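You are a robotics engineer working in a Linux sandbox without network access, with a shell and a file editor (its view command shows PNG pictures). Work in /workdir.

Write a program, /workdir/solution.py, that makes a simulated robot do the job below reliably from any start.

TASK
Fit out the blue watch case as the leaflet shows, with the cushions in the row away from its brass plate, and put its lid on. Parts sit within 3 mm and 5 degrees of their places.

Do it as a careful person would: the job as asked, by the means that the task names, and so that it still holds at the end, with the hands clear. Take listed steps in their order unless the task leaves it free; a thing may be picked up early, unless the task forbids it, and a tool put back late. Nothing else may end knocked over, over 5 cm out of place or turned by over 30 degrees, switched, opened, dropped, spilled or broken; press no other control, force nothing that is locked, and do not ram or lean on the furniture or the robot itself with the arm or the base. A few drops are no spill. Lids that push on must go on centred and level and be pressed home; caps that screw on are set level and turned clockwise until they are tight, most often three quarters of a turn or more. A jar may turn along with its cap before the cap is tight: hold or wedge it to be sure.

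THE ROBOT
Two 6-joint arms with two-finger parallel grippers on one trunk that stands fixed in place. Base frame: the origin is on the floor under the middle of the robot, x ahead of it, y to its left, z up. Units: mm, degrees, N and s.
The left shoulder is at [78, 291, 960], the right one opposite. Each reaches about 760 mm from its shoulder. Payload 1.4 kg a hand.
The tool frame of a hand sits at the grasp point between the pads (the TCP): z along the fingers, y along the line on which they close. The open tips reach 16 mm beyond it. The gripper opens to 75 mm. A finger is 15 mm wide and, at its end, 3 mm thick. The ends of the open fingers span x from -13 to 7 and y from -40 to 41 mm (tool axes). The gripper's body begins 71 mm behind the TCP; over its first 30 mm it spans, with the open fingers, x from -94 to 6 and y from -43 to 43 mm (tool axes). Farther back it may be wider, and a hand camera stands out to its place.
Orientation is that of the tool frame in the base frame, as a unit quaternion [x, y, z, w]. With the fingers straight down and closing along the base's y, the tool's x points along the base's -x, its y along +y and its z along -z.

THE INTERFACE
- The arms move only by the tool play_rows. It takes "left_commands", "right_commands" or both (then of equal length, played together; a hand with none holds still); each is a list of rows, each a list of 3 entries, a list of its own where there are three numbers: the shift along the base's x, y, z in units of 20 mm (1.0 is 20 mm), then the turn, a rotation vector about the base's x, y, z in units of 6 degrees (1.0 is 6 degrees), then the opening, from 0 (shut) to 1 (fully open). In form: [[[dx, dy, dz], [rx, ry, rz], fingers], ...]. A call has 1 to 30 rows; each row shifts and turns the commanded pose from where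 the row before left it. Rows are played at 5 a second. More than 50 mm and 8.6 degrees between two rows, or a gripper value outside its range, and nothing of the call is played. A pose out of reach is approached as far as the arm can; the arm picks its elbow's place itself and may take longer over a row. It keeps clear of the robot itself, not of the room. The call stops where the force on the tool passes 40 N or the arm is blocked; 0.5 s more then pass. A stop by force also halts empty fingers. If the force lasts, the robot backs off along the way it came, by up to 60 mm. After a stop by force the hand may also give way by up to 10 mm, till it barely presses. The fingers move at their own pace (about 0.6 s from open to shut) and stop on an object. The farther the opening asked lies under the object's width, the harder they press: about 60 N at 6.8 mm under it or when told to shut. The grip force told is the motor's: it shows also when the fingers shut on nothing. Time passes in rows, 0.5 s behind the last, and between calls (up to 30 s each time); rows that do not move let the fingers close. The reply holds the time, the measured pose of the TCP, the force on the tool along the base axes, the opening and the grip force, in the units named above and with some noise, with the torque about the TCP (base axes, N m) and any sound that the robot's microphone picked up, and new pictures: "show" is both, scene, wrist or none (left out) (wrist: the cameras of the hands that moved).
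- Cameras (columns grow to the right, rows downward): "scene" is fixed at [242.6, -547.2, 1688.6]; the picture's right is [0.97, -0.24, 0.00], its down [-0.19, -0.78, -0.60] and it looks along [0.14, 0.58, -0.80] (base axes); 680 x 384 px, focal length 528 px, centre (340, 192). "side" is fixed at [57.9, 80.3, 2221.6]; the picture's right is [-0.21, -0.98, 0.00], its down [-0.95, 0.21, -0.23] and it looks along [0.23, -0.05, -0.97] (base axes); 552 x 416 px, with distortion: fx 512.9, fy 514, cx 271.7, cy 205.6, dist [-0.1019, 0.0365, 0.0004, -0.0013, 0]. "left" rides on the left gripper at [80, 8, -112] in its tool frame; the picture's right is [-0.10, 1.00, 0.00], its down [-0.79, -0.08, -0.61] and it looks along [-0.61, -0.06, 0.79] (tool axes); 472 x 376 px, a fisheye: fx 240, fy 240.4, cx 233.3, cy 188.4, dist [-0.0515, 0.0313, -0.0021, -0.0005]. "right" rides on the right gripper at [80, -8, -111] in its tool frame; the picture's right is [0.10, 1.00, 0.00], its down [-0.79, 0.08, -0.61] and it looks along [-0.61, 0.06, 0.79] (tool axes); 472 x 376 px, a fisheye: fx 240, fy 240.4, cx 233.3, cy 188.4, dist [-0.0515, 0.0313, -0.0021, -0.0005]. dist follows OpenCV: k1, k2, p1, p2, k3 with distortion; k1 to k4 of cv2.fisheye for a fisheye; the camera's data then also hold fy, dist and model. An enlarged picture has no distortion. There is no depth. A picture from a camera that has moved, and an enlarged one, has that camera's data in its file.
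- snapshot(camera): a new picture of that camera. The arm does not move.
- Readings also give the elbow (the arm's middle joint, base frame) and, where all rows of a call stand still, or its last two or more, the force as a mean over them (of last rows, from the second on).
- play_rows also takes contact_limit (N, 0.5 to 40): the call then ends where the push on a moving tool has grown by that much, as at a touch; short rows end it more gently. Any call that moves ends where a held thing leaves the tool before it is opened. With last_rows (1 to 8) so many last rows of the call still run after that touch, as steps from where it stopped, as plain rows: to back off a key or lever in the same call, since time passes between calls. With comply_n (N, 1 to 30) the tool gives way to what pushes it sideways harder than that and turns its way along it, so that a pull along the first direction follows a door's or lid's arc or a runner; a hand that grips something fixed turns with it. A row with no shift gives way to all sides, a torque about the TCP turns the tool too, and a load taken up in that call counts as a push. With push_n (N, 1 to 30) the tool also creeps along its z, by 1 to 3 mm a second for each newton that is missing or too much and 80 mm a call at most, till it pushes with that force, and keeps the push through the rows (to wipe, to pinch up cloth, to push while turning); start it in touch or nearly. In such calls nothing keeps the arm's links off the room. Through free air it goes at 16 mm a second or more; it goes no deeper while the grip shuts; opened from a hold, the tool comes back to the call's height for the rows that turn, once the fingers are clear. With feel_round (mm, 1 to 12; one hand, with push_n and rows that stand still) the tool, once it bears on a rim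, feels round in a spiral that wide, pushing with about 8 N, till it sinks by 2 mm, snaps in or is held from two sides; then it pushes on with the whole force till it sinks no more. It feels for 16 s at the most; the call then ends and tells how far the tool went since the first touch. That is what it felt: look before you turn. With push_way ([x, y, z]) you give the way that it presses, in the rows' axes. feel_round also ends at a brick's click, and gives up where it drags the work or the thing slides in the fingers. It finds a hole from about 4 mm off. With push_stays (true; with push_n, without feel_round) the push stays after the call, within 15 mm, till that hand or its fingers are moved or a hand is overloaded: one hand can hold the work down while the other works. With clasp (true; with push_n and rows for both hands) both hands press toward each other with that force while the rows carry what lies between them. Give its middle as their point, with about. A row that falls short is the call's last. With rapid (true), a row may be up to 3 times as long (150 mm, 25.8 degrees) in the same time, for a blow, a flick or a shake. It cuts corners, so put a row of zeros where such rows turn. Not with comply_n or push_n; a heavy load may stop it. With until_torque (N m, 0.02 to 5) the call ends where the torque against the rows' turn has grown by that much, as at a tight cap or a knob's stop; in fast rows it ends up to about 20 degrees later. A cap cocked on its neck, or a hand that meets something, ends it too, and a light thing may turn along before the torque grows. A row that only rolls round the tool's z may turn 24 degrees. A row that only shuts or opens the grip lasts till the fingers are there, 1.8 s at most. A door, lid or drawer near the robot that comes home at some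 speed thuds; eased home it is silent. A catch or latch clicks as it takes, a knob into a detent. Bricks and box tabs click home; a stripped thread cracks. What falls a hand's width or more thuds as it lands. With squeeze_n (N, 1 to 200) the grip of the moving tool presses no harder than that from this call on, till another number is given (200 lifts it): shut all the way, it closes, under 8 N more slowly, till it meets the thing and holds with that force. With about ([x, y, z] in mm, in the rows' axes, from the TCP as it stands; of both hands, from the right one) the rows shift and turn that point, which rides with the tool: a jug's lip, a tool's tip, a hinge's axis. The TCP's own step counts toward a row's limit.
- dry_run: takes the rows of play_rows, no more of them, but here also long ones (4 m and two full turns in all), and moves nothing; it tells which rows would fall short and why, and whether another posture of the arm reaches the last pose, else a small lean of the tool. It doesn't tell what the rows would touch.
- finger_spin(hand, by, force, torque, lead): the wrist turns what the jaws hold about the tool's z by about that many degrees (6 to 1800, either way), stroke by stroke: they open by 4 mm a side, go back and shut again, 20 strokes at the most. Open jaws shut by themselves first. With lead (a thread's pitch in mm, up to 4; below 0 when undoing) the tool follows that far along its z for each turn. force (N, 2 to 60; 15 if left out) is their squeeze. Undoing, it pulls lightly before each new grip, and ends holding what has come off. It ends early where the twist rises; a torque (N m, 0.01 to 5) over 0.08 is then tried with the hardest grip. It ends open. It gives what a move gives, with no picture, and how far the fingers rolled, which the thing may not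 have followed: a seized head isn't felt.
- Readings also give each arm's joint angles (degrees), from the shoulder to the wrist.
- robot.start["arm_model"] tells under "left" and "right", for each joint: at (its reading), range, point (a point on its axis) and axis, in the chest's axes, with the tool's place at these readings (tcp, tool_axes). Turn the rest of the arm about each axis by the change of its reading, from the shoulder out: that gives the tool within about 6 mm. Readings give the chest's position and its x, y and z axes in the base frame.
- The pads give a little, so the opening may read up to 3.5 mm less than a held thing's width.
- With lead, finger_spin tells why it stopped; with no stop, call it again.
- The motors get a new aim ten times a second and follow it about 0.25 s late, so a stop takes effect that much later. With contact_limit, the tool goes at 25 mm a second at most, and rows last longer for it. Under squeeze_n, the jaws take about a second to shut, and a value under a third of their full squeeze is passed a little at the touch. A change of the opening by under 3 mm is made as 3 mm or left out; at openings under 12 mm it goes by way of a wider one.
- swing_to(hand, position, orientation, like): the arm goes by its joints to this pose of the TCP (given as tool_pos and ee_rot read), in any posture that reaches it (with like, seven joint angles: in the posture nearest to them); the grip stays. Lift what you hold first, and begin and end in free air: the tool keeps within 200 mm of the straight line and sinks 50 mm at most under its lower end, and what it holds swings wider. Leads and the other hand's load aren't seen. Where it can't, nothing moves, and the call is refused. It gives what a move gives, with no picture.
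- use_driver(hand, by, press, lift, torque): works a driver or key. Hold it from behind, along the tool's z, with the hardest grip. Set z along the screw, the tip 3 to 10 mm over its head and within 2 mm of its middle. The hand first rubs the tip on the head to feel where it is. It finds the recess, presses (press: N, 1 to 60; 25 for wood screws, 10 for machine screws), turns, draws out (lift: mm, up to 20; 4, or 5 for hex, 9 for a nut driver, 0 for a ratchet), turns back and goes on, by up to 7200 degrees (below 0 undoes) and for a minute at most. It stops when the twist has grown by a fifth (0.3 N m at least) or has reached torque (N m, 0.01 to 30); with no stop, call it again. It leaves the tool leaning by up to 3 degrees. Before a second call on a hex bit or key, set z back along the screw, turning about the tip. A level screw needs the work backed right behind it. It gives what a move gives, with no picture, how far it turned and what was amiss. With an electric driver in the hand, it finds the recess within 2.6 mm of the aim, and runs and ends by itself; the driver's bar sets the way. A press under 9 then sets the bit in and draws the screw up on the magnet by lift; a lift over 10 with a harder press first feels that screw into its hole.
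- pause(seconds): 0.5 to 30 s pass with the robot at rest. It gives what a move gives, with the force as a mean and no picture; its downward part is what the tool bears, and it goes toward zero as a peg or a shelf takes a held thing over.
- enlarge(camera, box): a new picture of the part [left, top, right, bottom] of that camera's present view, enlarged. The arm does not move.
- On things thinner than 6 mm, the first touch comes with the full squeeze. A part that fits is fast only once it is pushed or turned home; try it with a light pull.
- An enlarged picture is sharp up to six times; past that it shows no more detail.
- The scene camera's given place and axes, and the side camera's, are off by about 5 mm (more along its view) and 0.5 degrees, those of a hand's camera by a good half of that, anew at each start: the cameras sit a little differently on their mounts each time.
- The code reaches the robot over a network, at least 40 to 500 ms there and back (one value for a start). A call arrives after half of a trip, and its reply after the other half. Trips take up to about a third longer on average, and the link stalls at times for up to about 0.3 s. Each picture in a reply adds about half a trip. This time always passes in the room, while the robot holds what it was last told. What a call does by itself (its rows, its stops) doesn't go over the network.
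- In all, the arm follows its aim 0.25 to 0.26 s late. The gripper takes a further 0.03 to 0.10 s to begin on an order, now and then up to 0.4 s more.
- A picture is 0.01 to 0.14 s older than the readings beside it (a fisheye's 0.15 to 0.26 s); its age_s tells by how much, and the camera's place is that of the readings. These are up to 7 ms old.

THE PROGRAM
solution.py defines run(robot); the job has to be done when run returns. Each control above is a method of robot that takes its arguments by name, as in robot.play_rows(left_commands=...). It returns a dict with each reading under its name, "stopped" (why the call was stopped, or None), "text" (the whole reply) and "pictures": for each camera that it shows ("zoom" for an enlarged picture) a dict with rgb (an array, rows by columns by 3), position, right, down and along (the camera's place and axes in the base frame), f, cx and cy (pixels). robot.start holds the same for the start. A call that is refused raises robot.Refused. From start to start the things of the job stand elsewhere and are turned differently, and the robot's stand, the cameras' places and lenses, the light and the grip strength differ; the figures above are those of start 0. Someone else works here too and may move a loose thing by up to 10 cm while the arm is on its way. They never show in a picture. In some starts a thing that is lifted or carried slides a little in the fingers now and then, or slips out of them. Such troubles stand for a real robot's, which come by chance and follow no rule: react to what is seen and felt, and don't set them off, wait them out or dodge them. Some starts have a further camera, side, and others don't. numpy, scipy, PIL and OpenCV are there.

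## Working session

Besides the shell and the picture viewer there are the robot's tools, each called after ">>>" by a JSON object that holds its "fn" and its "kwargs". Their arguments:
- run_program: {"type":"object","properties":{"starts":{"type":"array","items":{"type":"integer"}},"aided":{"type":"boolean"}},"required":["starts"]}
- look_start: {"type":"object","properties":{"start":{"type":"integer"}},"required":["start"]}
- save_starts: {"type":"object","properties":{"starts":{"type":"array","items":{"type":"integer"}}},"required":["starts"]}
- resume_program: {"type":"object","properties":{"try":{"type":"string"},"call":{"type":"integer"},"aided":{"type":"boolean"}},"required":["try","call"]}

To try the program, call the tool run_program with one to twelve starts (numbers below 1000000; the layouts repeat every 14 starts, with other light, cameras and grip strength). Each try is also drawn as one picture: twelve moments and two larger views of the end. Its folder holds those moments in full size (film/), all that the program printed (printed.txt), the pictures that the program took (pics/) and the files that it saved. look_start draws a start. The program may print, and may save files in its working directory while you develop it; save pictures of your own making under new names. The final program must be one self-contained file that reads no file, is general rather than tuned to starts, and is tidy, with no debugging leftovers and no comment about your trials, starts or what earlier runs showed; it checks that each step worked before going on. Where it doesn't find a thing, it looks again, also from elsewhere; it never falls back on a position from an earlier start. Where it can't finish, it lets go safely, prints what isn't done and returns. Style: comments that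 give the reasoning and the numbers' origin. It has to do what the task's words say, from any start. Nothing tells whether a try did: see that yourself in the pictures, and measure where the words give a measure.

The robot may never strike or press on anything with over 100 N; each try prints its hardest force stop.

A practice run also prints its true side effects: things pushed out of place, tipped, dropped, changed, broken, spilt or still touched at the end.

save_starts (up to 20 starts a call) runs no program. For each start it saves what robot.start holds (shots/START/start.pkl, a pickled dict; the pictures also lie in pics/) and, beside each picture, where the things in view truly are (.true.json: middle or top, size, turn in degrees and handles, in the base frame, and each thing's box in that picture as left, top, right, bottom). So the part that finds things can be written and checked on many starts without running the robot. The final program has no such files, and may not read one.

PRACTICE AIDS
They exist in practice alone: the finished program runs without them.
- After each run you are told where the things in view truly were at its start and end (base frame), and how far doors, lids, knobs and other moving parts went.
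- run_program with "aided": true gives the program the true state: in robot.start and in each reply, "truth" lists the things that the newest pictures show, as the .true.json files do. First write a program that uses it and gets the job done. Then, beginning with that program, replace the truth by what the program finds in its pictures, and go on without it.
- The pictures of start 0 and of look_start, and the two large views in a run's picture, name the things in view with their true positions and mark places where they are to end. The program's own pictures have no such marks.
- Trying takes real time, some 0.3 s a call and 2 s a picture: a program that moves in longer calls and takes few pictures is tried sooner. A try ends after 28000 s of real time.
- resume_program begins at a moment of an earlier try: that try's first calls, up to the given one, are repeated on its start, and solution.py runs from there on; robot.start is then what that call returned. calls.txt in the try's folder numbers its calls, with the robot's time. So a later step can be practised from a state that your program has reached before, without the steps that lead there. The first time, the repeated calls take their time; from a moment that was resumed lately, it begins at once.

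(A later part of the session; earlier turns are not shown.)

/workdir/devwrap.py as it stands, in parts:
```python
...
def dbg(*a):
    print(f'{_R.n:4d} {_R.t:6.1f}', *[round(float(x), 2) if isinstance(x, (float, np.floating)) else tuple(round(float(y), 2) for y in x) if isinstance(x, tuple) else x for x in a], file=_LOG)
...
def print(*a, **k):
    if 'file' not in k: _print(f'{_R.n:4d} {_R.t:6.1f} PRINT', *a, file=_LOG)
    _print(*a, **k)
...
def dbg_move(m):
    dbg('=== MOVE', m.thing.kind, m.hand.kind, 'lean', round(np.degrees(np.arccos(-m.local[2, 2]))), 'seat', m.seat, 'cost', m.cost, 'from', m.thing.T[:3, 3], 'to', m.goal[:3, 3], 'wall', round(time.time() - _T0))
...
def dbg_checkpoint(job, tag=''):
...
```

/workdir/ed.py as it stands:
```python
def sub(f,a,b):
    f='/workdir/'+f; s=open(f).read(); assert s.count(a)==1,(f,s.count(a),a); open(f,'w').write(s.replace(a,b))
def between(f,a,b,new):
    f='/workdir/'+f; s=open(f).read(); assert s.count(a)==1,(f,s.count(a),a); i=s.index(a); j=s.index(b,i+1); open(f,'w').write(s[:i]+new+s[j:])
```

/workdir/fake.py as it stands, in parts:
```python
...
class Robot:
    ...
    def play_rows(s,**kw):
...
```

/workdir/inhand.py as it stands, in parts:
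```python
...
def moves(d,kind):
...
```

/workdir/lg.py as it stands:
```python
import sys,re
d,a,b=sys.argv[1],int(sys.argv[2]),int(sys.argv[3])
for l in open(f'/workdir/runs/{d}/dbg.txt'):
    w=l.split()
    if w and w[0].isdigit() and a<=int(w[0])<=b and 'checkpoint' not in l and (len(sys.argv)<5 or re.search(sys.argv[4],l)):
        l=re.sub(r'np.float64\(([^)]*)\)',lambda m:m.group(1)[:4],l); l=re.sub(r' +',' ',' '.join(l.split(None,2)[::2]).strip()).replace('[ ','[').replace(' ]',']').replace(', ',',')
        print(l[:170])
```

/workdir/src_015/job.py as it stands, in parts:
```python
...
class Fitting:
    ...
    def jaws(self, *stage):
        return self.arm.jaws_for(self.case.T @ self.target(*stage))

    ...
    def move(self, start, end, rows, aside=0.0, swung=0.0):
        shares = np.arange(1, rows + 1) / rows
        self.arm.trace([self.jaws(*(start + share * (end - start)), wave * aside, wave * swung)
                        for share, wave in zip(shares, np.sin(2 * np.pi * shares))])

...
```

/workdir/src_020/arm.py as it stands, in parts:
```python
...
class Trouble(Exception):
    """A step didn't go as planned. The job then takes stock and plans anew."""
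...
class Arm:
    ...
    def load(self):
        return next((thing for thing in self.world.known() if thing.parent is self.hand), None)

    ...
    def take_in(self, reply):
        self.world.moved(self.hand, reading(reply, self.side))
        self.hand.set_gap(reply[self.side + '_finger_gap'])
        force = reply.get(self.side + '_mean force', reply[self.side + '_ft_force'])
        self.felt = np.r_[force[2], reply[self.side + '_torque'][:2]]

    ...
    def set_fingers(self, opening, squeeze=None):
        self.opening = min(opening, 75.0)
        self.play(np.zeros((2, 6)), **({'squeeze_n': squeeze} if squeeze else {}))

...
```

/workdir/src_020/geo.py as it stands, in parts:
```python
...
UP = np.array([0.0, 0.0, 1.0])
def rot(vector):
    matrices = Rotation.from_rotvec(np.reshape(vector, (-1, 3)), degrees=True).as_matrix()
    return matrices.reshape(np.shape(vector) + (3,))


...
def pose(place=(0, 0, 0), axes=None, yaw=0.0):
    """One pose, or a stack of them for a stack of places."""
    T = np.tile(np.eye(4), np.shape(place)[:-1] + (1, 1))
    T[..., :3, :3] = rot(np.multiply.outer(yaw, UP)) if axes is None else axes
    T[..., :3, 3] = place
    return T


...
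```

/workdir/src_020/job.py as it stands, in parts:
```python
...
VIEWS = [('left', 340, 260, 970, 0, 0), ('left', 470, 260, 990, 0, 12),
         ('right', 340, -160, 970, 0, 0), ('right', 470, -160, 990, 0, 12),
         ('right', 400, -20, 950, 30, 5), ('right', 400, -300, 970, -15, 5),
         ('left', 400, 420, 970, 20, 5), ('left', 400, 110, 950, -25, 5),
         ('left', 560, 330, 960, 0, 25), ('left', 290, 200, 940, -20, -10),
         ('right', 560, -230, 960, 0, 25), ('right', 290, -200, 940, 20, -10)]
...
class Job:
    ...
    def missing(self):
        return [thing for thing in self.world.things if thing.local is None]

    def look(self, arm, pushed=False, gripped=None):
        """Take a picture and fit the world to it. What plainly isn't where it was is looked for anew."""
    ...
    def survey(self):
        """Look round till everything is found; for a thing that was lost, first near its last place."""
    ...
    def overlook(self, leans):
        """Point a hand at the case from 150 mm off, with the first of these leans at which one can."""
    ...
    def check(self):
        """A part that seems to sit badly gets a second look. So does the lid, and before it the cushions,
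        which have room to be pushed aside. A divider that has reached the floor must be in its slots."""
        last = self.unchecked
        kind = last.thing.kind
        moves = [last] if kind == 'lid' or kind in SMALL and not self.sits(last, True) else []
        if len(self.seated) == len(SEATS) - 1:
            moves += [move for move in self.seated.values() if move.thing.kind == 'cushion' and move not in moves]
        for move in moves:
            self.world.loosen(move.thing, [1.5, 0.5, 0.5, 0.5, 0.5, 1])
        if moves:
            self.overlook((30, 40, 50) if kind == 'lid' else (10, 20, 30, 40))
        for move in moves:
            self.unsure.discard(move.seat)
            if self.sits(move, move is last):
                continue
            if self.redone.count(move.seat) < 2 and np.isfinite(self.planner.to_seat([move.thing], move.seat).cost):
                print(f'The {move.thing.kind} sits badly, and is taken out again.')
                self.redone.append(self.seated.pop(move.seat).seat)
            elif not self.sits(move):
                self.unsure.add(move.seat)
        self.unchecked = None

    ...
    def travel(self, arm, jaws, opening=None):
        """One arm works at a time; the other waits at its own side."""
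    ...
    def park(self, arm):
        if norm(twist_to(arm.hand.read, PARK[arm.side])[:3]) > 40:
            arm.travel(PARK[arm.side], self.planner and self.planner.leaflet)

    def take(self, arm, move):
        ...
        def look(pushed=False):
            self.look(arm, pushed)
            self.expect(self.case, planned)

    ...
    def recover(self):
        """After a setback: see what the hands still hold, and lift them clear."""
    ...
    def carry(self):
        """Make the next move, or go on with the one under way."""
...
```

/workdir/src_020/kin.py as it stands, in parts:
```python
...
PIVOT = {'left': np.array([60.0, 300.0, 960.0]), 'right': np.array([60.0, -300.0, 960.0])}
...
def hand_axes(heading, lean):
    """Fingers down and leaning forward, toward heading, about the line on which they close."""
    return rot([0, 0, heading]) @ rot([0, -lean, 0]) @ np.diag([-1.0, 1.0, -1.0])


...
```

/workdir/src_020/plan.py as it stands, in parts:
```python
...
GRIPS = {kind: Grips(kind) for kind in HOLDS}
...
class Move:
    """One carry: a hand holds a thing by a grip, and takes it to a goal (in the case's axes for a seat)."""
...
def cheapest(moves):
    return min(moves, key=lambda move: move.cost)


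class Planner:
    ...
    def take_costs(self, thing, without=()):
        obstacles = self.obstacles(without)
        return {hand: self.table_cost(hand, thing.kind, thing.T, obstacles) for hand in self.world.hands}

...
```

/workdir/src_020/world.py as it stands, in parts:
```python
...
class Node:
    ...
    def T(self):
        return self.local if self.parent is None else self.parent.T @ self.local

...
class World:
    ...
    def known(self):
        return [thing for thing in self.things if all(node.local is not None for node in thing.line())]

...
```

View /workdir/runs/021_start17/film.png

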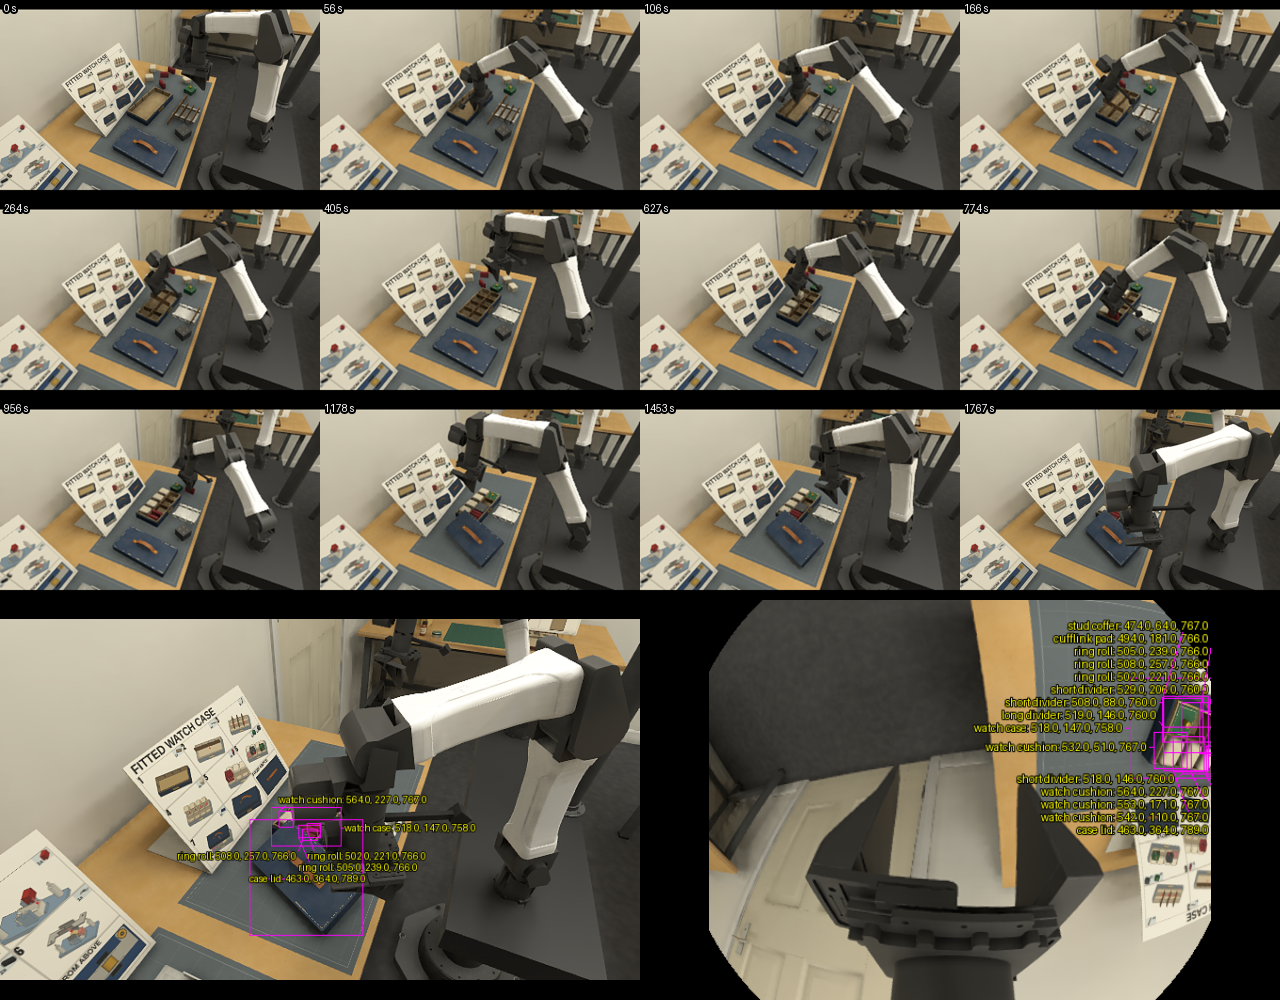

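```bash
cd /workdir; grep -l "left the tool" runs/*/printed.txt runs/*/dbg.txt runs/*/calls.txt 2>/dev/null; echo; for d in runs/*; do n=$(grep -c "=== MOVE" $d/dbg.txt 2>/dev/null); s=$(grep -c "STOPPED.*left the tool" $d/dbg.txt 2>/dev/null); dv=$(grep -c "=== MOVE .*divider" $d/dbg.txt 2>/dev/null); [ -n "$n" ] && echo -n "$(basename $d):$n/$dv/$s  "; done; echo; grep -h -B3 "STOPPED.*left the tool" runs/0[01]*/dbg.txt | cut -c1-170 | head -60
```

```text
runs/019_start11/printed.txt
runs/020_start0/printed.txt
runs/020_start11/printed.txt
runs/021_start17/printed.txt
runs/019_start11/dbg.txt
runs/020_start0/dbg.txt
runs/020_start11/dbg.txt
runs/021_start17/dbg.txt

010_start0:4/4/0  010_start4:1/1/0  010_start5:5/4/0  010_start9:5/4/0  012_start0:4/4/0  012_start12:0/0/0  012_start4:1/1/0  012_start9:1/0/0  013_start0:6/4/0  013_start4:6/4/0  013_start5:2/1/0  013_start9:5/4/0  014_start2:1/1/0  014_start4:1/1/0  014_start5:2/1/0  014_start9:2/1/0  015_start2:2/1/0  015_start4:1/1/0  015_start5:3/1/0  015_start9:2/1/0  016_start0:0/0/0  016_start4:0/0/0  017_start2:19/4/0  017_start4:18/4/0  017_start5:19/4/0  017_start9:20/4/0  018_start1:7/4/0  018_start11:3/2/0  018_start3:3/2/0  018_start6:6/4/0  019_start1:22/4/0  019_start11:22/4/1  019_start3:23/6/0  019_start6:31/9/0  020_start0:20/4/1  020_start11:29/4/1  020_start2:22/4/0  020_start7:19/4/0  021_start15:23/4/0  021_start17:21/4/2  021_start20:20/4/0  021_start22:24/4/0  
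 921 1557.4 === MOVE coffer left lean 28 seat 12 cost 2.65 from [297.5 -94.8 739.4] to [ 90. -30.   6.] wall 2711
 926 1566.7 grip error [ 0.  -0.8  0.6 -0.   0.1 -0.1]
 929 1569.7 gap 54.2 55 in hand [ 0.5 -0.  -0.7 -0.1  0.1 -0.3]
 931 1575.8 STOPPED stopped in row 9 (left hand): the held thing left the tool; the commanded pose is now the measured one
```

```bash
cd /workdir; python3 - <<'E'
import pickle, numpy as np
for run,(a,b) in (('021_start17',(239,246)),('021_start17',(706,714))):
    C=pickle.load(open(f'/workdir/runs/{run}/calls.pkl','rb'))
    for n,name,kw,r in C:
        if a<=n<=b: print(n,name,len(kw.get('left_commands',[])), r.get('left_tool_pos'), r.get('left_finger_gap'), r.get('t'), (r.get('stopped') or '')[:20], [l for l in r.get('text','').split('\n') if 'thud' in l or 'sound' in l])
E
python3 lg.py 021_start17 233 252 | cut -c1-200; python3 lg.py 021_start17 700 720 | cut -c1-200; cat src/vis.py
```

```text
239 play_rows 2 [350.9, -186.7, 789.9] 40.6 387.9  []
240 pause 0 [351.0, -186.7, 790.1] 40.6 389.0  []
241 snapshot 0 None None None  []
242 play_rows 6 [350.5, -185.8, 809.9] 40.6 391.1  []
243 play_rows 19 [487.7, 79.6, 859.5] 19.5 394.8 stopped in row 12 (l []
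244 pause 0 [487.5, 78.8, 859.7] 0.0 395.9  []
245 pause 0 [487.5, 79.0, 859.5] 0.0 397.0  []
246 play_rows 9 [487.6, 79.1, 907.5] 0.0 399.5  []
706 play_rows 4 [466.5, 424.2, 799.4] 32.0 1155.8  []
707 play_rows 2 [466.6, 424.4, 799.5] 15.7 1157.0  []
708 pause 0 [466.6, 424.4, 799.5] 15.7 1158.1  []
709 snapshot 0 None None None  []
710 play_rows 6 [465.7, 423.9, 815.0] 15.7 1160.4  []
711 play_rows 18 [442.5, 332.1, 886.7] 0.0 1162.5 stopped in row 8 (le []
712 pause 0 [442.2, 332.6, 886.2] 0.0 1163.7  []
713 pause 0 [442.2, 332.6, 886.2] 0.0 1164.8  []
714 pause 0 [442.2, 332.6, 886.2] 0.0 1165.9  []
233 === MOVE cushion left lean 28 seat 4 cost 1.65 from [346.9 -179.8 740.4] to [-90. 30. 6.] wall 566
238 grip error [0.6 -2. 2.4 -0.3 -0.1 0.1]
241 gap 40.6 44.0 in hand [0.4 0.3 -1.9 -0.6 0.2 -0.9]
243 STOPPED stopped in row 12 (left hand): the held thing left the tool; the commanded pose is now the measured one
243 PRINT Setback: stopped in row 12 (left hand): the held thing left the tool; the commanded pose is now the measured one.
245 PRINT The cushion has slipped out of the hand.
251 refit no coffer 3 (0.04,72.34) (0.04,72.34) [0.1 -0. 0. 0. 0. 0.]
251 lost coffer [390. -53.3 740.]
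251 === MOVE cushion left lean 20 seat 4 cost 0.88 from [380.7 -75.8 740.] to [-90. 30. 6.] wall 599
700 seated cushion [1.9 0.9 -1.2 2.4 0.8 0.4] 0.92 31.25
700 seated cushion [-0.4 0.7 -1.1 2.6 0.3 -0.] 0.87 31.33
700 seated cushion [1.3 0.4 -0.8 2.5 0.6 -1.4] 0.72 32.64
700 seated cushion [1.8 0.7 -1.1 1.9 -0. -2.7] 0.88 25.74
700 === MOVE lid left lean 10 seat 13 cost 0.01 from [458.2 419.8 739.6] to [0. 0. 29.] wall 1657
706 grip error [-1.4 -1.1 0.1 -0.3 0.4 -0.1]
709 gap 15.7 16 in hand [-1.9 0.4 0.5 -0.4 -0.4 0.1]
711 STOPPED stopped in row 8 (left hand): the held thing left the tool; the commanded pose is now the measured one
711 PRINT Setback: stopped in row 8 (left hand): the held thing left the tool; the commanded pose is now the measured one.
713 PRINT The lid has slipped out of the hand.
from shapes import *
# ------------------------------------------------------------------------------------------------
# Seeing: the edges of the shapes are matched to colour steps in a hand camera's picture
# ------------------------------------------------------------------------------------------------

# Colours are compared as logarithms, so that exposure and colour cast drop out of a step. The
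# features are brightness and two hues; hue counts for more, as shadows change brightness.
TO_FEATURES = np.array([[1 / 3, 1 / 3, 1 / 3], [1.2, 0, -1.2], [-1.0, 2.0, -1.0]], np.float32).T
LIT = 0.3       # faces whose normal points up by more than this count as level
DARK = 12.0     # added before the logarithm, or the grain would swamp the hue of dark pixels


def features(rgb):
    return np.log(np.asarray(rgb, np.float32) + DARK) @ TO_FEATURES


def expected_colour(paint, normals):
    """The light comes from above: upright faces are less than half as bright as level ones."""
    shade = np.where(normals[:, 2] > LIT, 1.0, 0.46)
    return features(np.array(list(COLOURS.values()))[paint] * shade[:, None])


def sample(image, uv):
    uv = np.asarray(uv, np.float32)
    return cv2.remap(image, uv[..., 0], uv[..., 1], cv2.INTER_LINEAR, borderMode=cv2.BORDER_REPLICATE)


def camera_pose(data):
    axes = np.array([data['right'], data['down'], data['along']]).T
    return pose(data['position'], Rotation.from_matrix(axes).as_matrix())


class Picture:
    """A fisheye picture, and the hand whose camera took it."""

    def __init__(self, data, hand):
        self.hand = hand
        self.rgb = np.asarray(data['rgb'], np.float32)
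        self.size = np.array(self.rgb.shape[1::-1])
        self.focal = np.array([data['f'], data['fy']])
        self.middle = np.array([data['cx'], data['cy']]) - 0.5      # counted from the first pixel's middle
        self.lens = np.r_[data['dist'][::-1], 1]

    @property
    def camera(self):
        return self.hand.T @ self.hand.mount

    def pixels(self, points):
        """Where points of the base frame show, and whether they are in the picture at all."""
        local = apply(inv(self.camera), points)
        off = norm(local[..., :2]) + 1e-9
        angle = np.arctan2(off, local[..., 2])
        uv = self.middle + self.focal * local[..., :2] * (angle * np.polyval(self.lens, angle ** 2) / off)[..., None]
        in_circle = angle < 1.0     # the lens's image circle ends at about 60 degrees
        return uv, in_circle & (uv > 3).all(-1) & (uv < self.size - 4).all(-1)

    def rays(self, uv):
        xy = (uv - self.middle) / self.focal
        angle = radius = norm(xy) + 1e-9
        for _ in range(6):
            angle = radius / np.polyval(self.lens, angle ** 2)
        return np.c_[xy * (np.sin(angle) / radius)[:, None], np.cos(angle)] @ self.camera[:3, :3].T


def cast(eye, rays, bodies):
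    """What each ray meets first: how far off, which body (-1 for none), its paint and its normal."""
    depth = (TABLE_Z + MAT - 0.01 - eye[2]) / np.minimum(rays[:, 2], -1e-3)
    owner, paint, normal = np.full(len(rays), -1), np.zeros(len(rays), int), np.tile(UP, (len(rays), 1))
    for index, body in enumerate(bodies):
        T = body.T
        origin, ways = apply(inv(T), eye), rays @ T[:3, :3]
        for solid in body.shape.solids:
            to = solid.centre - origin
            tangent = to @ to - solid.radius ** 2
            near = np.flatnonzero(ways @ to > (np.sqrt(tangent) if tangent > 0 else -np.inf))
            if not len(near):
                continue
            rate = ways[near] @ solid.planes[:, :3].T
            t = -(solid.planes[:, :3] @ origin + solid.planes[:, 3]) / np.where(abs(rate) < 1e-9, 1e-9, rate)
            entries = np.where(rate <= -1e-9, t, -np.inf)
            enter, leave = entries.max(1), np.where(rate > -1e-9, t, np.inf).min(1)
            hit = (enter < leave) & (enter > 0) & (enter < depth[near])
            found = near[hit]
            depth[found], owner[found], paint[found] = enter[hit], index, solid.paint
            normal[found] = solid.planes[entries[hit].argmax(1), :3] @ T[:3, :3].T
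    return depth, owner, paint, normal


def edge_points(picture, body):
    """Points on those edges of a body that could show, with their directions and how crisp they are."""
    edges, T = body.shape.edges, body.T
    eye = apply(inv(T), picture.camera[:3, 3])
    facing = np.einsum('ekj,ej->ek', edges[:, 2:], eye - edges[:, 0]) > 0
    outline = facing[:, 0] != facing[:, 1]
    crease = dot(edges[:, 2], edges[:, 3]) < 0.75
    lit = edges[:, 2:] @ T[2, :3] > LIT         # on a rounded face the light fades about here
    chosen = outline | facing.all(1) & (crease | (lit[:, 0] != lit[:, 1]))
    a, b = edges[chosen, 0], edges[chosen, 1]
    length = np.arccos(np.clip(dot(unit(a - eye), unit(b - eye)), -1, 1)) * picture.focal[0]
    ends = np.cumsum(length)
    at = np.arange(1.0, ends[-1], np.clip(ends[-1] / 80, 2.5, 5))       # every few pixels
    which = np.searchsorted(ends, at)
    X = b[which] + ((ends[which] - at) / length[which])[:, None] * (a - b)[which]
    return apply(T, X), unit(b - a)[which] @ T[:3, :3].T, np.where(outline | crease, 1, 0.3)[chosen][which]


class Lines:
    """Short search lines across the visible edges of the matched bodies."""

    def __init__(self, picture, bodies, matched):
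        self.picture = picture
        parts = [edge_points(picture, body) for body in matched]
        owner = np.repeat([bodies.index(body) for body in matched], [len(part[0]) for part in parts])
        X, way, crisp = map(np.concatenate, zip(*parts))
        X[:, 2] = np.where(abs(X[:, 2] - TABLE_Z) < MAT, TABLE_Z + MAT, X[:, 2])
        uv, inside = picture.pixels(X)
        owner, X, way, crisp, uv = (each[inside] for each in (owner, X, way, crisp, uv))
        slope = np.stack([picture.pixels(X + 0.05 * axis)[0] - uv for axis in np.eye(3)], 2) / 0.05
        along = unit(np.einsum('nij,nj->ni', slope, way))
        across = along[:, ::-1] * [1, -1]

        # Five rays for each point: is it hidden, what lies on its two sides, is another edge close by?
        eye, offsets = picture.camera[:3, 3], np.array([-2.4, -0.4, 0, 0.4, 2.4])
        spots = uv[:, None] + offsets[:, None] * across[:, None]
        depth, met, paint, normal = cast(eye, picture.rays(spots.reshape(-1, 2)), bodies)
        depth, met = depth.reshape(-1, 5), met.reshape(-1, 5)
        colour = expected_colour(paint, normal).reshape(-1, 5, 3)
        own = norm(colour[:, 3] - colour[:, 1])
        other = norm(colour[:, 0] - colour[:, 1]) + norm(colour[:, 4] - colour[:, 3])
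        keep = ((depth[:, 2] > norm(X - eye) - 0.4) & (met[:, [1, 3]] == owner[:, None]).any(1)
                & (own > 0.12) & (norm(colour[:, 4] - colour[:, 0]) > 0.12))
        self.owner, self.X, self.uv = owner[keep], X[keep], uv[keep]
        self.along, self.across = along[keep], across[keep]
        self.colour, self.bare = colour[keep][:, [0, 4]], met[keep][:, [0, 4]] < 0
        self.gradient = np.einsum('ni,nij->nj', across, slope)[keep]
        self.clean = (crisp * np.minimum(own / 0.5, 1) / (1 + (2.0 * other / (own + 0.1)) ** 2))[keep]

    def jacobian(self, T):
        """Pixels across each edge for a twist of its points about the origin of T."""
        return np.c_[self.gradient, np.cross(self.X - T[:3, 3], self.gradient) * np.pi / 180]

    def scan(self, reach):
        """Score each pixel along the lines: does the colour step there as it should at that edge?"""
        self.reach = int(reach) + 2
        steps = np.arange(-self.reach - 3, self.reach + 4.0)
        spots = self.uv[:, None] + steps[:, None] * self.across[:, None]
        rgb = np.mean([sample(self.picture.rgb, spots + k * self.along[:, None]) for k in (-1.6, -0.8, 0, 0.8, 1.6)], 0)
        step = gaussian_filter1d(features(rgb), 1.0, axis=1, order=1)[:, 3:-3] * 3.3
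        size = norm(step)
        self.score = np.zeros(size.shape)
        for ground in ('mat', 'wood', 'paper'):     # what no shape covers is one of these
            sides = np.where(self.bare[..., None], features(COLOURS[ground]), self.colour)
            wanted = sides[:, 1] - sides[:, 0]
            along = np.maximum(dot(step, unit(wanted)[:, None]), 0)
            full = np.clip(0.45 * norm(wanted), 0.12, 0.4)[:, None]
            self.score = np.maximum(self.score, along / (size + 0.02) * np.minimum(along / full, 1))
        # A step's place is taken from the plain pixel values, in which the blur is symmetric.
        # Where only the hue should step, shadows would mislead, so the hue alone counts.
        wanted = self.colour[:, 1] - self.colour[:, 0]
        hue = dot(gaussian_filter1d(features(rgb)[..., 1:], 1.0, axis=1, order=1), wanted[:, None, 1:])
        by_hue = (abs(wanted[:, :1]) < 0.2) & (norm(wanted[:, 1:])[:, None] > 0.25)
        plain = np.where(by_hue, abs(hue) * 100, norm(gaussian_filter1d(rgb, 0.8, axis=1, order=1)))
        left, mid, right = plain[:, 2:-4], plain[:, 3:-3], plain[:, 4:-2]
        self.peak = (mid > left) & (mid >= right)
        self.place = steps[3:-3] + np.clip(0.5 * (left - right) / np.minimum(left - 2 * mid + right, -1e-6), -0.5, 0.5)

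    def nearest(self, shift, spread):
        """For each line the best step near the given shift: its place and its score."""
        worth = self.peak * self.score * np.exp(-0.5 * ((self.place - shift[:, None]) / spread) ** 2)
        best, rows = worth.argmax(1), np.arange(len(worth))
        return self.place[rows, best], self.score[rows, best] * (worth[rows, best] > 0.02)

    def search(self, J, rng):
        """The unknowns (of unit spread) that put most edges on steps, by sampling ever more narrowly."""
        some = rng.permutation(len(J))[:300]
        score, J = self.score[some], J[some]
        mean = best = np.zeros(J.shape[1])
        cover, starts = np.eye(J.shape[1]) * 1.5, np.arange(len(J)) * score.shape[1]
        for _ in range(6):
            width = np.sqrt(np.mean(dot(J @ cover, J)))
            soft = gaussian_filter1d(score, np.clip(0.2 * width, 0.6, 3.0), axis=1, mode='constant')
            soft[:, [0, -1]] = 0
            soft /= max(np.percentile(soft.max(1), 80), 1e-3)
            trial = np.vstack([best, rng.multivariate_normal(mean, cover, 200 * J.shape[1])])
            index = np.clip(np.rint(trial @ J.T).astype(int) + self.reach, 0, score.shape[1] - 1)
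            merit = soft.ravel()[index + starts].mean(1) - 0.004 * dot(trial, trial)
            elite = trial[np.argsort(-merit)[:25]]
            best, mean = elite[0], elite[:12].mean(0)
            cover = 1.3 * np.cov(elite.T) + 0.03 * cover
        return best
```

```bash
cd /workdir; PYTHONPATH=/workdir python3 - <<'E'
from ed import *
sub('src/job.py', """        \"\"\"A part that seems to sit badly gets a second look. So does the lid, and before it the cushions,
        which have room to be pushed aside. A divider that has reached the floor must be in its slots.\"\"\"""",
"""        \"\"\"A part that seems to sit badly gets a second look. So does the lid, and before it all that was in doubt
        and the cushions, which have room to be pushed aside. A divider that has reached the floor is in its slots.\"\"\"""")
sub('src/job.py', """            moves += [move for move in self.seated.values() if move.thing.kind == 'cushion' and move not in moves]""",
"""            moves += [move for seat, move in self.seated.items()
                      if (move.thing.kind == 'cushion' or seat in self.unsure) and move not in moves]""")
E
cat > exp4.py <<'E'

# ---- experiment: let parts fall during a carry, to get pictures of fallen parts
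_play = Arm.play
def _dropping_play(self, steps, **options):
    if getattr(self, 'drop_at', None) is None: return _play(self, steps, **options)
    k = min(int(len(steps) * self.drop_at), len(steps) - 1); self.drop_at = None
    steps = list(steps)[:k + 3] + [np.zeros(6)] * 2
    rows = [[(s[:3] / 20).tolist(), (s[3:] / 6).tolist(), (self.opening if i < k else min(self.hand.gap + 10, 75)) / 75] for i, s in enumerate(steps)]
    self.take_in(self.robot.play_rows(**{self.side + '_commands': rows[-30:]}))
    self.set_fingers(0); self.aim = self.hand.read
    raise Trouble('dev drop')
Arm.play = _dropping_play
def _run(job):
    while len(job.seated) < 4 or job.unchecked:
        try:
            if job.troubled: job.recover()
            job.survey()
            if not job.unchecked: job.carry()
            if job.unchecked: job.check()
        except Trouble as t:
            print('Setback', t); job.troubled = True
    rng = np.random.default_rng(int(job.case.T[0, 3]))
    for kind, f in (('cushion', 0.95), ('roll', 0.35), ('cushion', 0.45), ('roll', 0.55), ('roll', 0.9), ('pad', 0.7), ('coffer', 0.6)):
        try:
            things = [p for p in job.parts if p.kind == kind and p in job.world.known() and not getattr(p, 'dropped', 0)]
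            g = GRIPS[kind]; moves = []
            for t in things:
                for hand, c in job.planner.take_costs(t).items():
                    c = c + g.cost + 5 * g.rough + 5 * (g.cost > 2.4) + 2 * np.isinf(g.seat_cost); moves.append(Move(c.min(), hand, t, c.argmin(), t.T))
            m = job.move = cheapest(moves); dbg_move(m)
            if np.isinf(m.cost): continue
            arm = job.arms[m.hand.kind]; job.take(arm, m); m.thing.dropped = 1
            target = job.case.T @ pose([rng.uniform(-20, 110) * (1 if arm.side == 'right' else rng.choice([-1, 1])), rng.uniform(-50, 30), 70])
            goal = pose(target[:3, 3] + [0, 0, 45], hand_axes(np.degrees(np.arctan2(*(target[:2, 3] - PIVOT[arm.side][:2])[::-1])), 25))
            goal[:3, :3] = rot(UP * rng.uniform(-25, 25)) @ arm.hand.jaws.T[:3, :3]
            arm.drop_at = f
            job.travel(arm, goal)
        except Trouble as t:
            print('Setback', kind, t); job.recover()
    for side, x, y, z, heading, lean in VIEWS[:8]:
        try:
            job.travel(job.arms[side], pose([x, y, z], hand_axes(heading, lean)), 75); job.look(job.arms[side]); dbg_checkpoint(job)
        except Trouble as t: print('Setback', t); job.recover()
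    job.overlook((20, 30, 40)); dbg_checkpoint(job)
    dbg('PRINT missing', [t.kind for t in job.missing()])
    for arm in job.arms.values(): job.park(arm)
Job.run = _run
E
python3 build.py dev exp=exp4.py; cat fake.py | head -150
```

```text
1929 lines
"""An ideal robot with my own renderer: tests the program's flow. fake.py LAYOUT [fault ...]"""
import sys,os,pickle,json,glob,types,time
import numpy as np,cv2
lay=int(sys.argv[1]); FAULT=dict(a.split('=') for a in sys.argv[2:])
d=f'/tmp/fake{lay}'; os.system(f'rm -rf {d}; mkdir {d}'); os.chdir(d)
m=types.ModuleType('sol'); sys.modules['sol']=m; exec(compile(open('/workdir/solution.py').read(),'solution.py','exec'),m.__dict__)
g=m.__dict__; globals().update({k:v for k,v in g.items() if not k.startswith('_') and k not in('run','print','d','m','g')})
KIND={'watch case':'case','long divider':'long divider','short divider':'short divider','watch cushion':'cushion','ring roll':'roll','cufflink pad':'pad','stud coffer':'coffer','case lid':'lid','divider holder':'holder'}
def truth(s):
    seen={}
    for k in (s%14,s%14+14):
      for f in glob.glob(f'/workdir/shots/{k}/pics/*.true.json'):
        for t in json.load(open(f))['things']:
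            if t['name'] in KIND and not any(n==t['name'] and norm(np.array(c)-t['centre'])<5 for n,c in seen): seen[(t['name'],tuple(t['centre']))]=t
    out=[(KIND[t['name']],pose(t['centre'][:2]+[740.],yaw=t['yaw'])) for k,t in sorted(seen.items())]
    L=[T for k,T in out if k=='long divider'][0]; S=[T for k,T in out if k=='short divider'][0]
    if (inv(L)@S)[1,3]>0: L=L@pose(yaw=180)
    H=L@pose([0,-48,0])
    return [x for x in out if 'divider' not in x[0] and x[0]!='holder']+[('holder',H)]+[(k,H@pose([0,y,8])) for (k,_),y in zip(SEATS,HOLDER_SLOTS)]
class Robot:
    class Refused(Exception): pass
    def __init__(s):
        s.start=pickle.load(open(f'/workdir/shots/{lay}/start.pkl','rb')); s.t=0
        s.H={h:Hand(h,reading(s.start,h),camera_pose(s.start['pictures'][h])) for h in PIVOT}
        for h in s.H.values(): h.set_gap(75.)
        s.things=[Node(k,T) for k,T in truth(lay)]; s.case=[t for t in s.things if t.kind=='case'][0]; s.grips=0; s.rows=0
    def held(s,h): return next((t for t in s.things if t.parent is h),None)
    def reply(s,stopped=None):
        r=dict(t=s.t,stopped=stopped,text='')
        for k,h in s.H.items():
            t=s.held(h); f=0
            if t and t is not s.case:
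                p=apply(t.T,t.shape.points); c=apply(inv(s.case.T),p); inside=(abs(c[:,:2].mean(0))<[125,65]).all()
                f=max(0,0.8*((SHELL if t.kind=='lid' else FLOOR)*inside+740-p[:,2].min()))
                if inside and FAULT.get('block')==t.kind and s.grips<=int(FAULT.get('till',99)): f=max(0,0.8*(776-p[:,2].min()))
            r.update({k+'_tool_pos':h.read[:3,3].tolist(),k+'_ee_rot':Rotation.from_matrix(h.read[:3,:3]).as_quat().tolist(),k+'_ft_force':[0,0,f],k+'_torque':[0,0,0],k+'_finger_gap':h.gap})
        return r
    def leave(s,t,upright=True):
        T=t.T; c=inv(s.case.T)@T; t.parent=None
        if t is not s.case and (abs(c[:2,3])<[120,60]).all(): t.parent=s.case; t.local=pose([*c[:2,3],SHELL if t.kind=='lid' else FLOOR],yaw=yaw_of(c))
        else: t.local=pose([*T[:2,3],748 if 'divider' in t.kind else 740],yaw=yaw_of(T))
    def play_rows(s,**kw):
        for k,h in s.H.items():
            for a,b,o in kw.get(k+'_commands',[]):
                assert norm(a)*20<=50 and norm(b)*6<=8.6 and 0<=o<=1,(a,b,o)
                s.t+=0.2; h.set_reading(nudged(h.read,np.r_[np.array(a)*20,np.array(b)*6])); t=s.held(h)
                sp=posture(k,h.read)[2]
                if sp<-1: dbg('FAKE out of reach',float(sp))
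                if t is None and o==0 and h.gap>1:
                    tip=apply(h.T,np.outer([12,8,4,0,-4],UP))
                    for x in sorted(s.things,key=lambda x:x.kind=='case'):
                        if x.kind!='holder' and clearance(tip,[(x.shape,x.T)])<1.0:
                            w=np.ptp(apply(inv(h.T)@x.T,x.shape.points)[:,1]); w={'case':8.5,'lid':16}.get(x.kind,4 if 'divider' in x.kind else w)
                            x.local=inv(h.T)@x.T; x.parent=h; h.set_gap(min(w,h.gap)-1); s.grips+=1; s.rows=0; break
                    else: h.set_gap(0.)
                elif t is None or o*75>h.gap+1:
                    if t: s.leave(t)
                    h.set_gap(o*75)
                s.rows+=1
                if t and s.grips==int(FAULT.get('drop',-1)) and s.rows==9:
                    s.leave(t); h.set_gap(0.); return s.reply('the held thing left the tool')
                if t and s.grips==int(FAULT.get('slide',-1)) and s.rows==12: t.local=nudged(t.local,np.array([3,0,5,0,5,0.]))
                if t and s.grips==int(FAULT.get('move',-1)) and s.rows==12: s.case.local=nudged(s.case.local,np.array([-10,-60,0,0,0,15.]))
        s.t+=0.5; return s.reply()
    def pause(s,seconds): s.t+=seconds; return s.reply()
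    def snapshot(s,camera):
        h=s.H[camera]; D=dict(s.start['pictures'][camera]); C=h.read@h.mount
        D.update(position=C[:3,3],right=C[:3,0],down=C[:3,1],along=C[:3,2]); P=Picture(D,h)
        uv=np.stack(np.meshgrid(np.arange(472.),np.arange(376.)),2).reshape(-1,2)+np.random.uniform(-.5,.5,(472*376,2))
        _,o,p,n=cast(C[:3,3],P.rays(uv),s.things+h.fingers+[h.palm])
        rgb=np.array(list(COLOURS.values()),np.float32)[p]*np.where(n[:,2]>LIT,1,0.46)[:,None]
        D['rgb']=cv2.GaussianBlur(rgb.reshape(376,472,3).astype(np.float32),(0,0),0.8).astype(np.uint8)
        return dict(s.reply(),pictures={camera:D})
R=Robot(); m.run(R)
for t in R.things:
    if t.parent is not R.case and t.kind not in('case','holder'): print('LEFT',t.kind,t.T[:3,3])
```

>>> {"fn": "run_program", "kwargs": {"starts": [4,5,10,13]}}

```text
start 4: the program ran to its end; ended at 649 s after 350 calls; force stops 0; side effects: case coffer is still touched; picture: runs/022_start4/film.png
truly, at the start (base frame, mm): watch case middle [521.0, 208.0, 758.0], turned -101.0 degrees; long divider middle [367.0, 223.0, 762.0], turned -96.0 degrees; short divider middle [335.0, 226.0, 762.0], turned -96.0 degrees; short divider middle [303.0, 230.0, 762.0], turned -96.0 degrees; short divider middle [272.0, 233.0, 762.0], turned -96.0 degrees; watch cushion middle [472.0, -166.0, 761.0], turned 14.0 degrees; watch cushion middle [308.0, -23.0, 761.0], turned 1.0 degrees; watch cushion middle [580.0, -147.0, 761.0], turned -15.0 degrees; watch cushion middle [702.0, -46.0, 761.0], turned 158.0 degrees; ring roll middle [295.0, 68.0, 760.0], turned -151.0 degrees; ring roll middle [565.0, 13.0, 760.0], turned 92.0 degrees; ring roll middle [578.0, -59.0, 760.0], turned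 -11.0 degrees; cufflink pad middle [431.0, 17.0, 760.0], turned -13.0 degrees; stud coffer middle [432.0, -73.0, 761.0], turned -74.0 degrees; case lid middle [450.0, 498.0, 767.0], turned 151.0 degrees; divider holder middle [319.0, 228.0, 749.0], turned -96.0 degrees
truly, at the end (base frame, mm): watch case middle [517.0, 211.0, 758.0], turned -102.0 degrees; long divider middle [518.0, 211.0, 760.0], turned -102.0 degrees; short divider middle [530.0, 270.0, 760.0], turned 168.0 degrees; short divider middle [518.0, 211.0, 760.0], turned 168.0 degrees; short divider middle [506.0, 152.0, 760.0], turned -12.0 degrees; watch cushion middle [479.0, -28.0, 761.0], turned 7.0 degrees; watch cushion middle [536.0, 298.0, 795.0], turned -16.0 degrees; watch cushion middle [580.0, -147.0, 761.0], turned -15.0 degrees; watch cushion middle [702.0, -46.0, 761.0], turned 158.0 degrees; ring roll middle [355.0, 119.0, 749.0], turned 30.0 degrees; ring roll middle [458.0, 67.0, 749.0], turned -42.0 degrees; ring roll middle [468.0, 186.0, 780.0], turned -18.0 degrees; cufflink pad middle [526.0, 118.0, 786.0], turned 78.0 degrees; stud coffer middle [270.0, -446.0, 960.0], turned -120.0 degrees; case lid middle [450.0, 498.0, 767.0], turned 151.0 degrees; divider holder middle [320.0, 228.0, 749.0], turned -96.0 degrees
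Setback cushion dev drop
The cushion has slipped out of the hand.
Setback roll dev drop
The roll has slipped out of the hand.
Setback cushion dev drop
The cushion has slipped out of the hand.
Setback roll dev drop
The roll has slipped out of the hand.
Setback roll dev drop
The roll has slipped out of the hand.
Setback pad dev drop
The pad has slipped out of the hand.
Setback coffer dev drop

start 5: the program ran to its end; ended at 472 s after 265 calls; force stops 0; side effects: case cushion1 is still touched; picture: runs/022_start5/film.png
truly, at the start (base frame, mm): watch case middle [593.0, 111.0, 758.0], turned -90.0 degrees; long divider middle [483.0, 108.0, 762.0], turned -96.0 degrees; short divider middle [451.0, 112.0, 762.0], turned -96.0 degrees; short divider middle [419.0, 115.0, 762.0], turned -96.0 degrees; short divider middle [387.0, 118.0, 762.0], turned -96.0 degrees; watch cushion middle [546.0, -63.0, 761.0], turned -9.0 degrees; watch cushion middle [463.0, -127.0, 761.0], turned -143.0 degrees; watch cushion middle [675.0, -96.0, 761.0], turned 152.0 degrees; watch cushion middle [673.0, -191.0, 761.0], turned 176.0 degrees; ring roll middle [410.0, -247.0, 760.0], turned -41.0 degrees; ring roll middle [535.0, -138.0, 760.0], turned -13.0 degrees; ring roll middle [651.0, -269.0, 760.0], turned -65.0 degrees; cufflink pad middle [413.0, -40.0, 760.0], turned -153.0 degrees; stud coffer middle [491.0, -230.0, 761.0], turned 148.0 degrees; case lid middle [541.0, 408.0, 767.0], turned 29.0 degrees; divider holder middle [435.0, 113.0, 749.0], turned -96.0 degrees
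truly, at the end (base frame, mm): watch case middle [576.0, 151.0, 758.0], turned -88.0 degrees; long divider middle [577.0, 151.0, 760.0], turned -88.0 degrees; short divider middle [576.0, 211.0, 760.0], turned 1.0 degrees; short divider middle [577.0, 151.0, 760.0], turned 2.0 degrees; short divider middle [579.0, 91.0, 760.0], turned 2.0 degrees; watch cushion middle [549.0, -60.0, 761.0], turned -10.0 degrees; watch cushion middle [542.0, -85.0, 827.0], turned 173.0 degrees; watch cushion middle [675.0, -96.0, 761.0], turned 152.0 degrees; watch cushion middle [673.0, -191.0, 761.0], turned 176.0 degrees; ring roll middle [412.0, -245.0, 760.0], turned -40.0 degrees; ring roll middle [535.0, -138.0, 760.0], turned -13.0 degrees; ring roll middle [651.0, -269.0, 760.0], turned -65.0 degrees; cufflink pad middle [413.0, -40.0, 760.0], turned -153.0 degrees; stud coffer middle [491.0, -230.0, 761.0], turned 148.0 degrees; case lid middle [541.0, 408.0, 767.0], turned 29.0 degrees; divider holder middle [433.0, 113.0, 749.0], turned -96.0 degrees
Setback cushion dev drop
Setback roll the grip on the roll missed
Traceback (most recent call last):
  File "solution.py", line 1875, in run
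    job.run()
    ~~~~~~~^^
  File "solution.py", line 1914, in _run
    target = job.case.T @ pose([rng.uniform(-20, 110) * (1 if arm.side == 'right' else rng.choice([-1, 1])), rng.uniform(-50, 30), 70])
             ~~~~~~~~~~~^~~~~~~~~~~~~~~~~~~~~~~~~~~~~~~~~~~~~~~~~~~~~~~~~~~~~~~~~~~~~~~~~~~~~~~~~~~~~~~~~~~~~~~~~~~~~~~~~~~~~~~~~~~~~~~
ValueError: matmul: Input operand 0 does not have enough dimensions (has 0, gufunc core with signature (n?,k),(k,m?)->(n?,m?) requires 1)

start 10: the program ran to its end; ended at 2108 s after 1100 calls; force stops 0; side effects: none; picture: runs/022_start10/film.png
truly, at the start (base frame, mm): watch case middle [569.0, 110.0, 758.0], turned -91.0 degrees; long divider middle [436.0, 110.0, 762.0], turned -90.0 degrees; short divider middle [404.0, 110.0, 762.0], turned -90.0 degrees; short divider middle [372.0, 110.0, 762.0], turned -90.0 degrees; short divider middle [340.0, 110.0, 762.0], turned -90.0 degrees; watch cushion middle [553.0, -68.0, 761.0], turned -75.0 degrees; watch cushion middle [606.0, -261.0, 761.0], turned 53.0 degrees; watch cushion middle [625.0, -147.0, 761.0], turned 129.0 degrees; watch cushion middle [372.0, -252.0, 761.0], turned 74.0 degrees; ring roll middle [420.0, -135.0, 760.0], turned -68.0 degrees; ring roll middle [332.0, -67.0, 760.0], turned 116.0 degrees; ring roll middle [431.0, -60.0, 760.0], turned -144.0 degrees; cufflink pad middle [348.0, 229.0, 760.0], turned 121.0 degrees; stud coffer middle [501.0, -148.0, 761.0], turned -176.0 degrees; case lid middle [435.0, 377.0, 767.0], turned -10.0 degrees; divider holder middle [388.0, 110.0, 749.0], turned -90.0 degrees
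truly, at the end (base frame, mm): watch case middle [520.0, 136.0, 758.0], turned -91.0 degrees; long divider middle [521.0, 136.0, 760.0], turned -91.0 degrees; short divider middle [522.0, 196.0, 760.0], turned -1.0 degrees; short divider middle [521.0, 136.0, 760.0], turned -1.0 degrees; short divider middle [384.0, 109.0, 772.0], turned -64.0 degrees; watch cushion middle [553.0, -68.0, 761.0], turned -75.0 degrees; watch cushion middle [606.0, -261.0, 761.0], turned 53.0 degrees; watch cushion middle [625.0, -147.0, 761.0], turned 129.0 degrees; watch cushion middle [372.0, -252.0, 761.0], turned 74.0 degrees; ring roll middle [420.0, -135.0, 760.0], turned -68.0 degrees; ring roll middle [332.0, -67.0, 760.0], turned 116.0 degrees; ring roll middle [431.0, -60.0, 760.0], turned -144.0 degrees; cufflink pad middle [348.0, 229.0, 760.0], turned 121.0 degrees; stud coffer middle [501.0, -148.0, 761.0], turned -176.0 degrees; case lid middle [435.0, 377.0, 767.0], turned -10.0 degrees; divider holder middle [387.0, 110.0, 749.0], turned -91.0 degrees
Setback stopped in row 9 (left hand): the held thing left the tool; the commanded pose is now the measured one
The short divider has slipped out of the hand.
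Setback not found: short divider
Setback not found: short divider
Setback the short divider has been moved
Setback the short divider has been moved
Setback the short divider has been moved
Setback the short divider has been moved
Setback the short divider has been moved
Setback the short divider has been moved
Setback the short divider has been moved
Setback the short divider has been moved
Setback not found: short divider
Setback the short divider has been moved
Setback the short divider has been moved
Setback not found: short divider
Setback not found: short divider
Setback the short divider has been moved
Setback not found: short divider
Setback the grip on the short divider missed
Setback the grip on the short divider missed
Setback the grip on the short divider missed
Setback the grip on the short divider missed
Setback the short divider has been moved
Setback not found: short divider
Setback the short divider has been moved
Setback the short divider has been moved
Setback the grip on the short divider missed
Setback the short divider has been moved
Setback the short divider has been moved
Setback the short divider has been moved
Setback the short divider has been moved
Setback the short divider has been moved
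Setback the short divider has been moved
Setback the short divider has been moved
Setback the short divider has been moved
Setback the short divider has been moved
Setback the short divider has been moved
Setback the short divider has been moved
Setback the short divider has been moved
Setback the short divider has been moved
Setback the short divider has been moved
Setback the short divider has been moved
Setback the short divider has been moved

start 13: the program ran to its end; ended at 675 s after 392 calls; force stops 0; side effects: case roll2 is still touched; picture: runs/022_start13/film.png
truly, at the start (base frame, mm): watch case middle [586.0, 71.0, 758.0], turned -93.0 degrees; long divider middle [464.0, 74.0, 762.0], turned -80.0 degrees; short divider middle [433.0, 69.0, 762.0], turned -80.0 degrees; short divider middle [401.0, 63.0, 762.0], turned -80.0 degrees; short divider middle [370.0, 57.0, 762.0], turned -80.0 degrees; watch cushion middle [675.0, -142.0, 761.0], turned -83.0 degrees; watch cushion middle [532.0, -318.0, 761.0], turned 71.0 degrees; watch cushion middle [401.0, -289.0, 761.0], turned 8.0 degrees; watch cushion middle [608.0, -218.0, 761.0], turned 80.0 degrees; ring roll middle [345.0, 281.0, 760.0], turned 160.0 degrees; ring roll middle [316.0, -239.0, 760.0], turned 53.0 degrees; ring roll middle [374.0, -50.0, 760.0], turned -62.0 degrees; cufflink pad middle [482.0, -141.0, 760.0], turned 3.0 degrees; stud coffer middle [395.0, -157.0, 761.0], turned -38.0 degrees; case lid middle [518.0, 357.0, 767.0], turned -45.0 degrees; divider holder middle [417.0, 66.0, 749.0], turned -80.0 degrees
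truly, at the end (base frame, mm): watch case middle [556.0, 80.0, 758.0], turned -83.0 degrees; long divider middle [556.0, 80.0, 760.0], turned -83.0 degrees; short divider middle [550.0, 140.0, 760.0], turned 6.0 degrees; short divider middle [557.0, 80.0, 760.0], turned 7.0 degrees; short divider middle [563.0, 21.0, 760.0], turned 7.0 degrees; watch cushion middle [675.0, -142.0, 761.0], turned -83.0 degrees; watch cushion middle [534.0, -318.0, 761.0], turned 72.0 degrees; watch cushion middle [540.0, -157.0, 761.0], turned -51.0 degrees; watch cushion middle [608.0, -218.0, 761.0], turned 80.0 degrees; ring roll middle [397.0, 233.0, 760.0], turned 160.0 degrees; ring roll middle [492.0, -75.0, 767.0], turned 125.0 degrees; ring roll middle [269.0, 446.0, 957.0], turned 120.0 degrees; cufflink pad middle [480.0, -165.0, 760.0], turned -7.0 degrees; stud coffer middle [350.0, -197.0, 761.0], turned -35.0 degrees; case lid middle [518.0, 357.0, 767.0], turned -45.0 degrees; thumb nut middle [400.0, 525.0, 747.0], turned -90.0 degrees
Setback cushion dev drop
Setback roll dev drop
The roll has slipped out of the hand.
Setback cushion dev drop
The cushion has slipped out of the hand.
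Setback roll dev drop
The cushion has slipped out of the hand.
Setback roll dev drop
Setback pad the pad has been moved
Setback coffer dev drop
The roll has slipped out of the hand.
```

```bash
cd /workdir; python3 lg.py 022_start10 170 260 | cut -c1-170 | grep -v step | head -40; ls runs/022_start4/o0*.jpg | tail -10; ls runs/022_start4/pics | tail -4; ls runs/022_start4/ck* | tail -10; cat ut.py
```

```text
173 grip error [0.1 0.7 1.5 -0.4 0. -0.5]
176 gap 3.1 4 in hand [0.5 -0.1 0.5 -0.4 0.6 -0.2]
178 STOPPED stopped in row 9 (left hand): the held thing left the tool; the commanded pose is now the measured one
178 PRINT Setback stopped in row 9 (left hand): the held thing left the tool; the commanded pose is now the measured one
180 PRINT The short divider has slipped out of the hand.
189 refit no holder 20 (0.65,58.53) (0.67,62.94) [-0.2 0.2 0. -0. -0. -0.5]
226 PRINT Setback not found: short divider
runs/022_start4/o0310.jpg
runs/022_start4/o0321.jpg
runs/022_start4/o0324.jpg
runs/022_start4/o0328.jpg
runs/022_start4/o0331.jpg
runs/022_start4/o0334.jpg
runs/022_start4/o0337.jpg
runs/022_start4/o0342.jpg
runs/022_start4/o0345.jpg
runs/022_start4/o0349.jpg
394_left.json
394_left.png
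398_left.json
398_left.png
runs/022_start4/ck0321.pkl
runs/022_start4/ck0324.pkl
runs/022_start4/ck0328.pkl
runs/022_start4/ck0331.pkl
runs/022_start4/ck0334.pkl
runs/022_start4/ck0337.pkl
runs/022_start4/ck0342.pkl
runs/022_start4/ck0345.pkl
runs/022_start4/ck0349.pkl
import numpy as np, cv2
def mont(ims, cols):
    h=max(i.shape[0] for i in ims); w=max(i.shape[1] for i in ims)
    rows=(len(ims)+cols-1)//cols
    M=np.zeros((rows*h,cols*w,3),np.uint8)
    for k,i in enumerate(ims):
        if i.ndim==2: i=cv2.cvtColor(i,cv2.COLOR_GRAY2BGR)
        M[(k//cols)*h:(k//cols)*h+i.shape[0],(k%cols)*w:(k%cols)*w+i.shape[1]]=i
    return M
if __name__=='__main__':
    import sys
    out,cols,scale=sys.argv[1],int(sys.argv[2]),float(sys.argv[3])
    ims=[]
    for f in sys.argv[4:]:
        im=cv2.resize(cv2.imread(f),None,fx=scale,fy=scale,interpolation=cv2.INTER_CUBIC if scale>1 else cv2.INTER_AREA)
        cv2.putText(im,f.split('/')[-1][:-4],(3,14),0,0.5,(0,255,255),1)
        ims.append(im)
    cv2.imwrite(out,mont(ims,cols))
```

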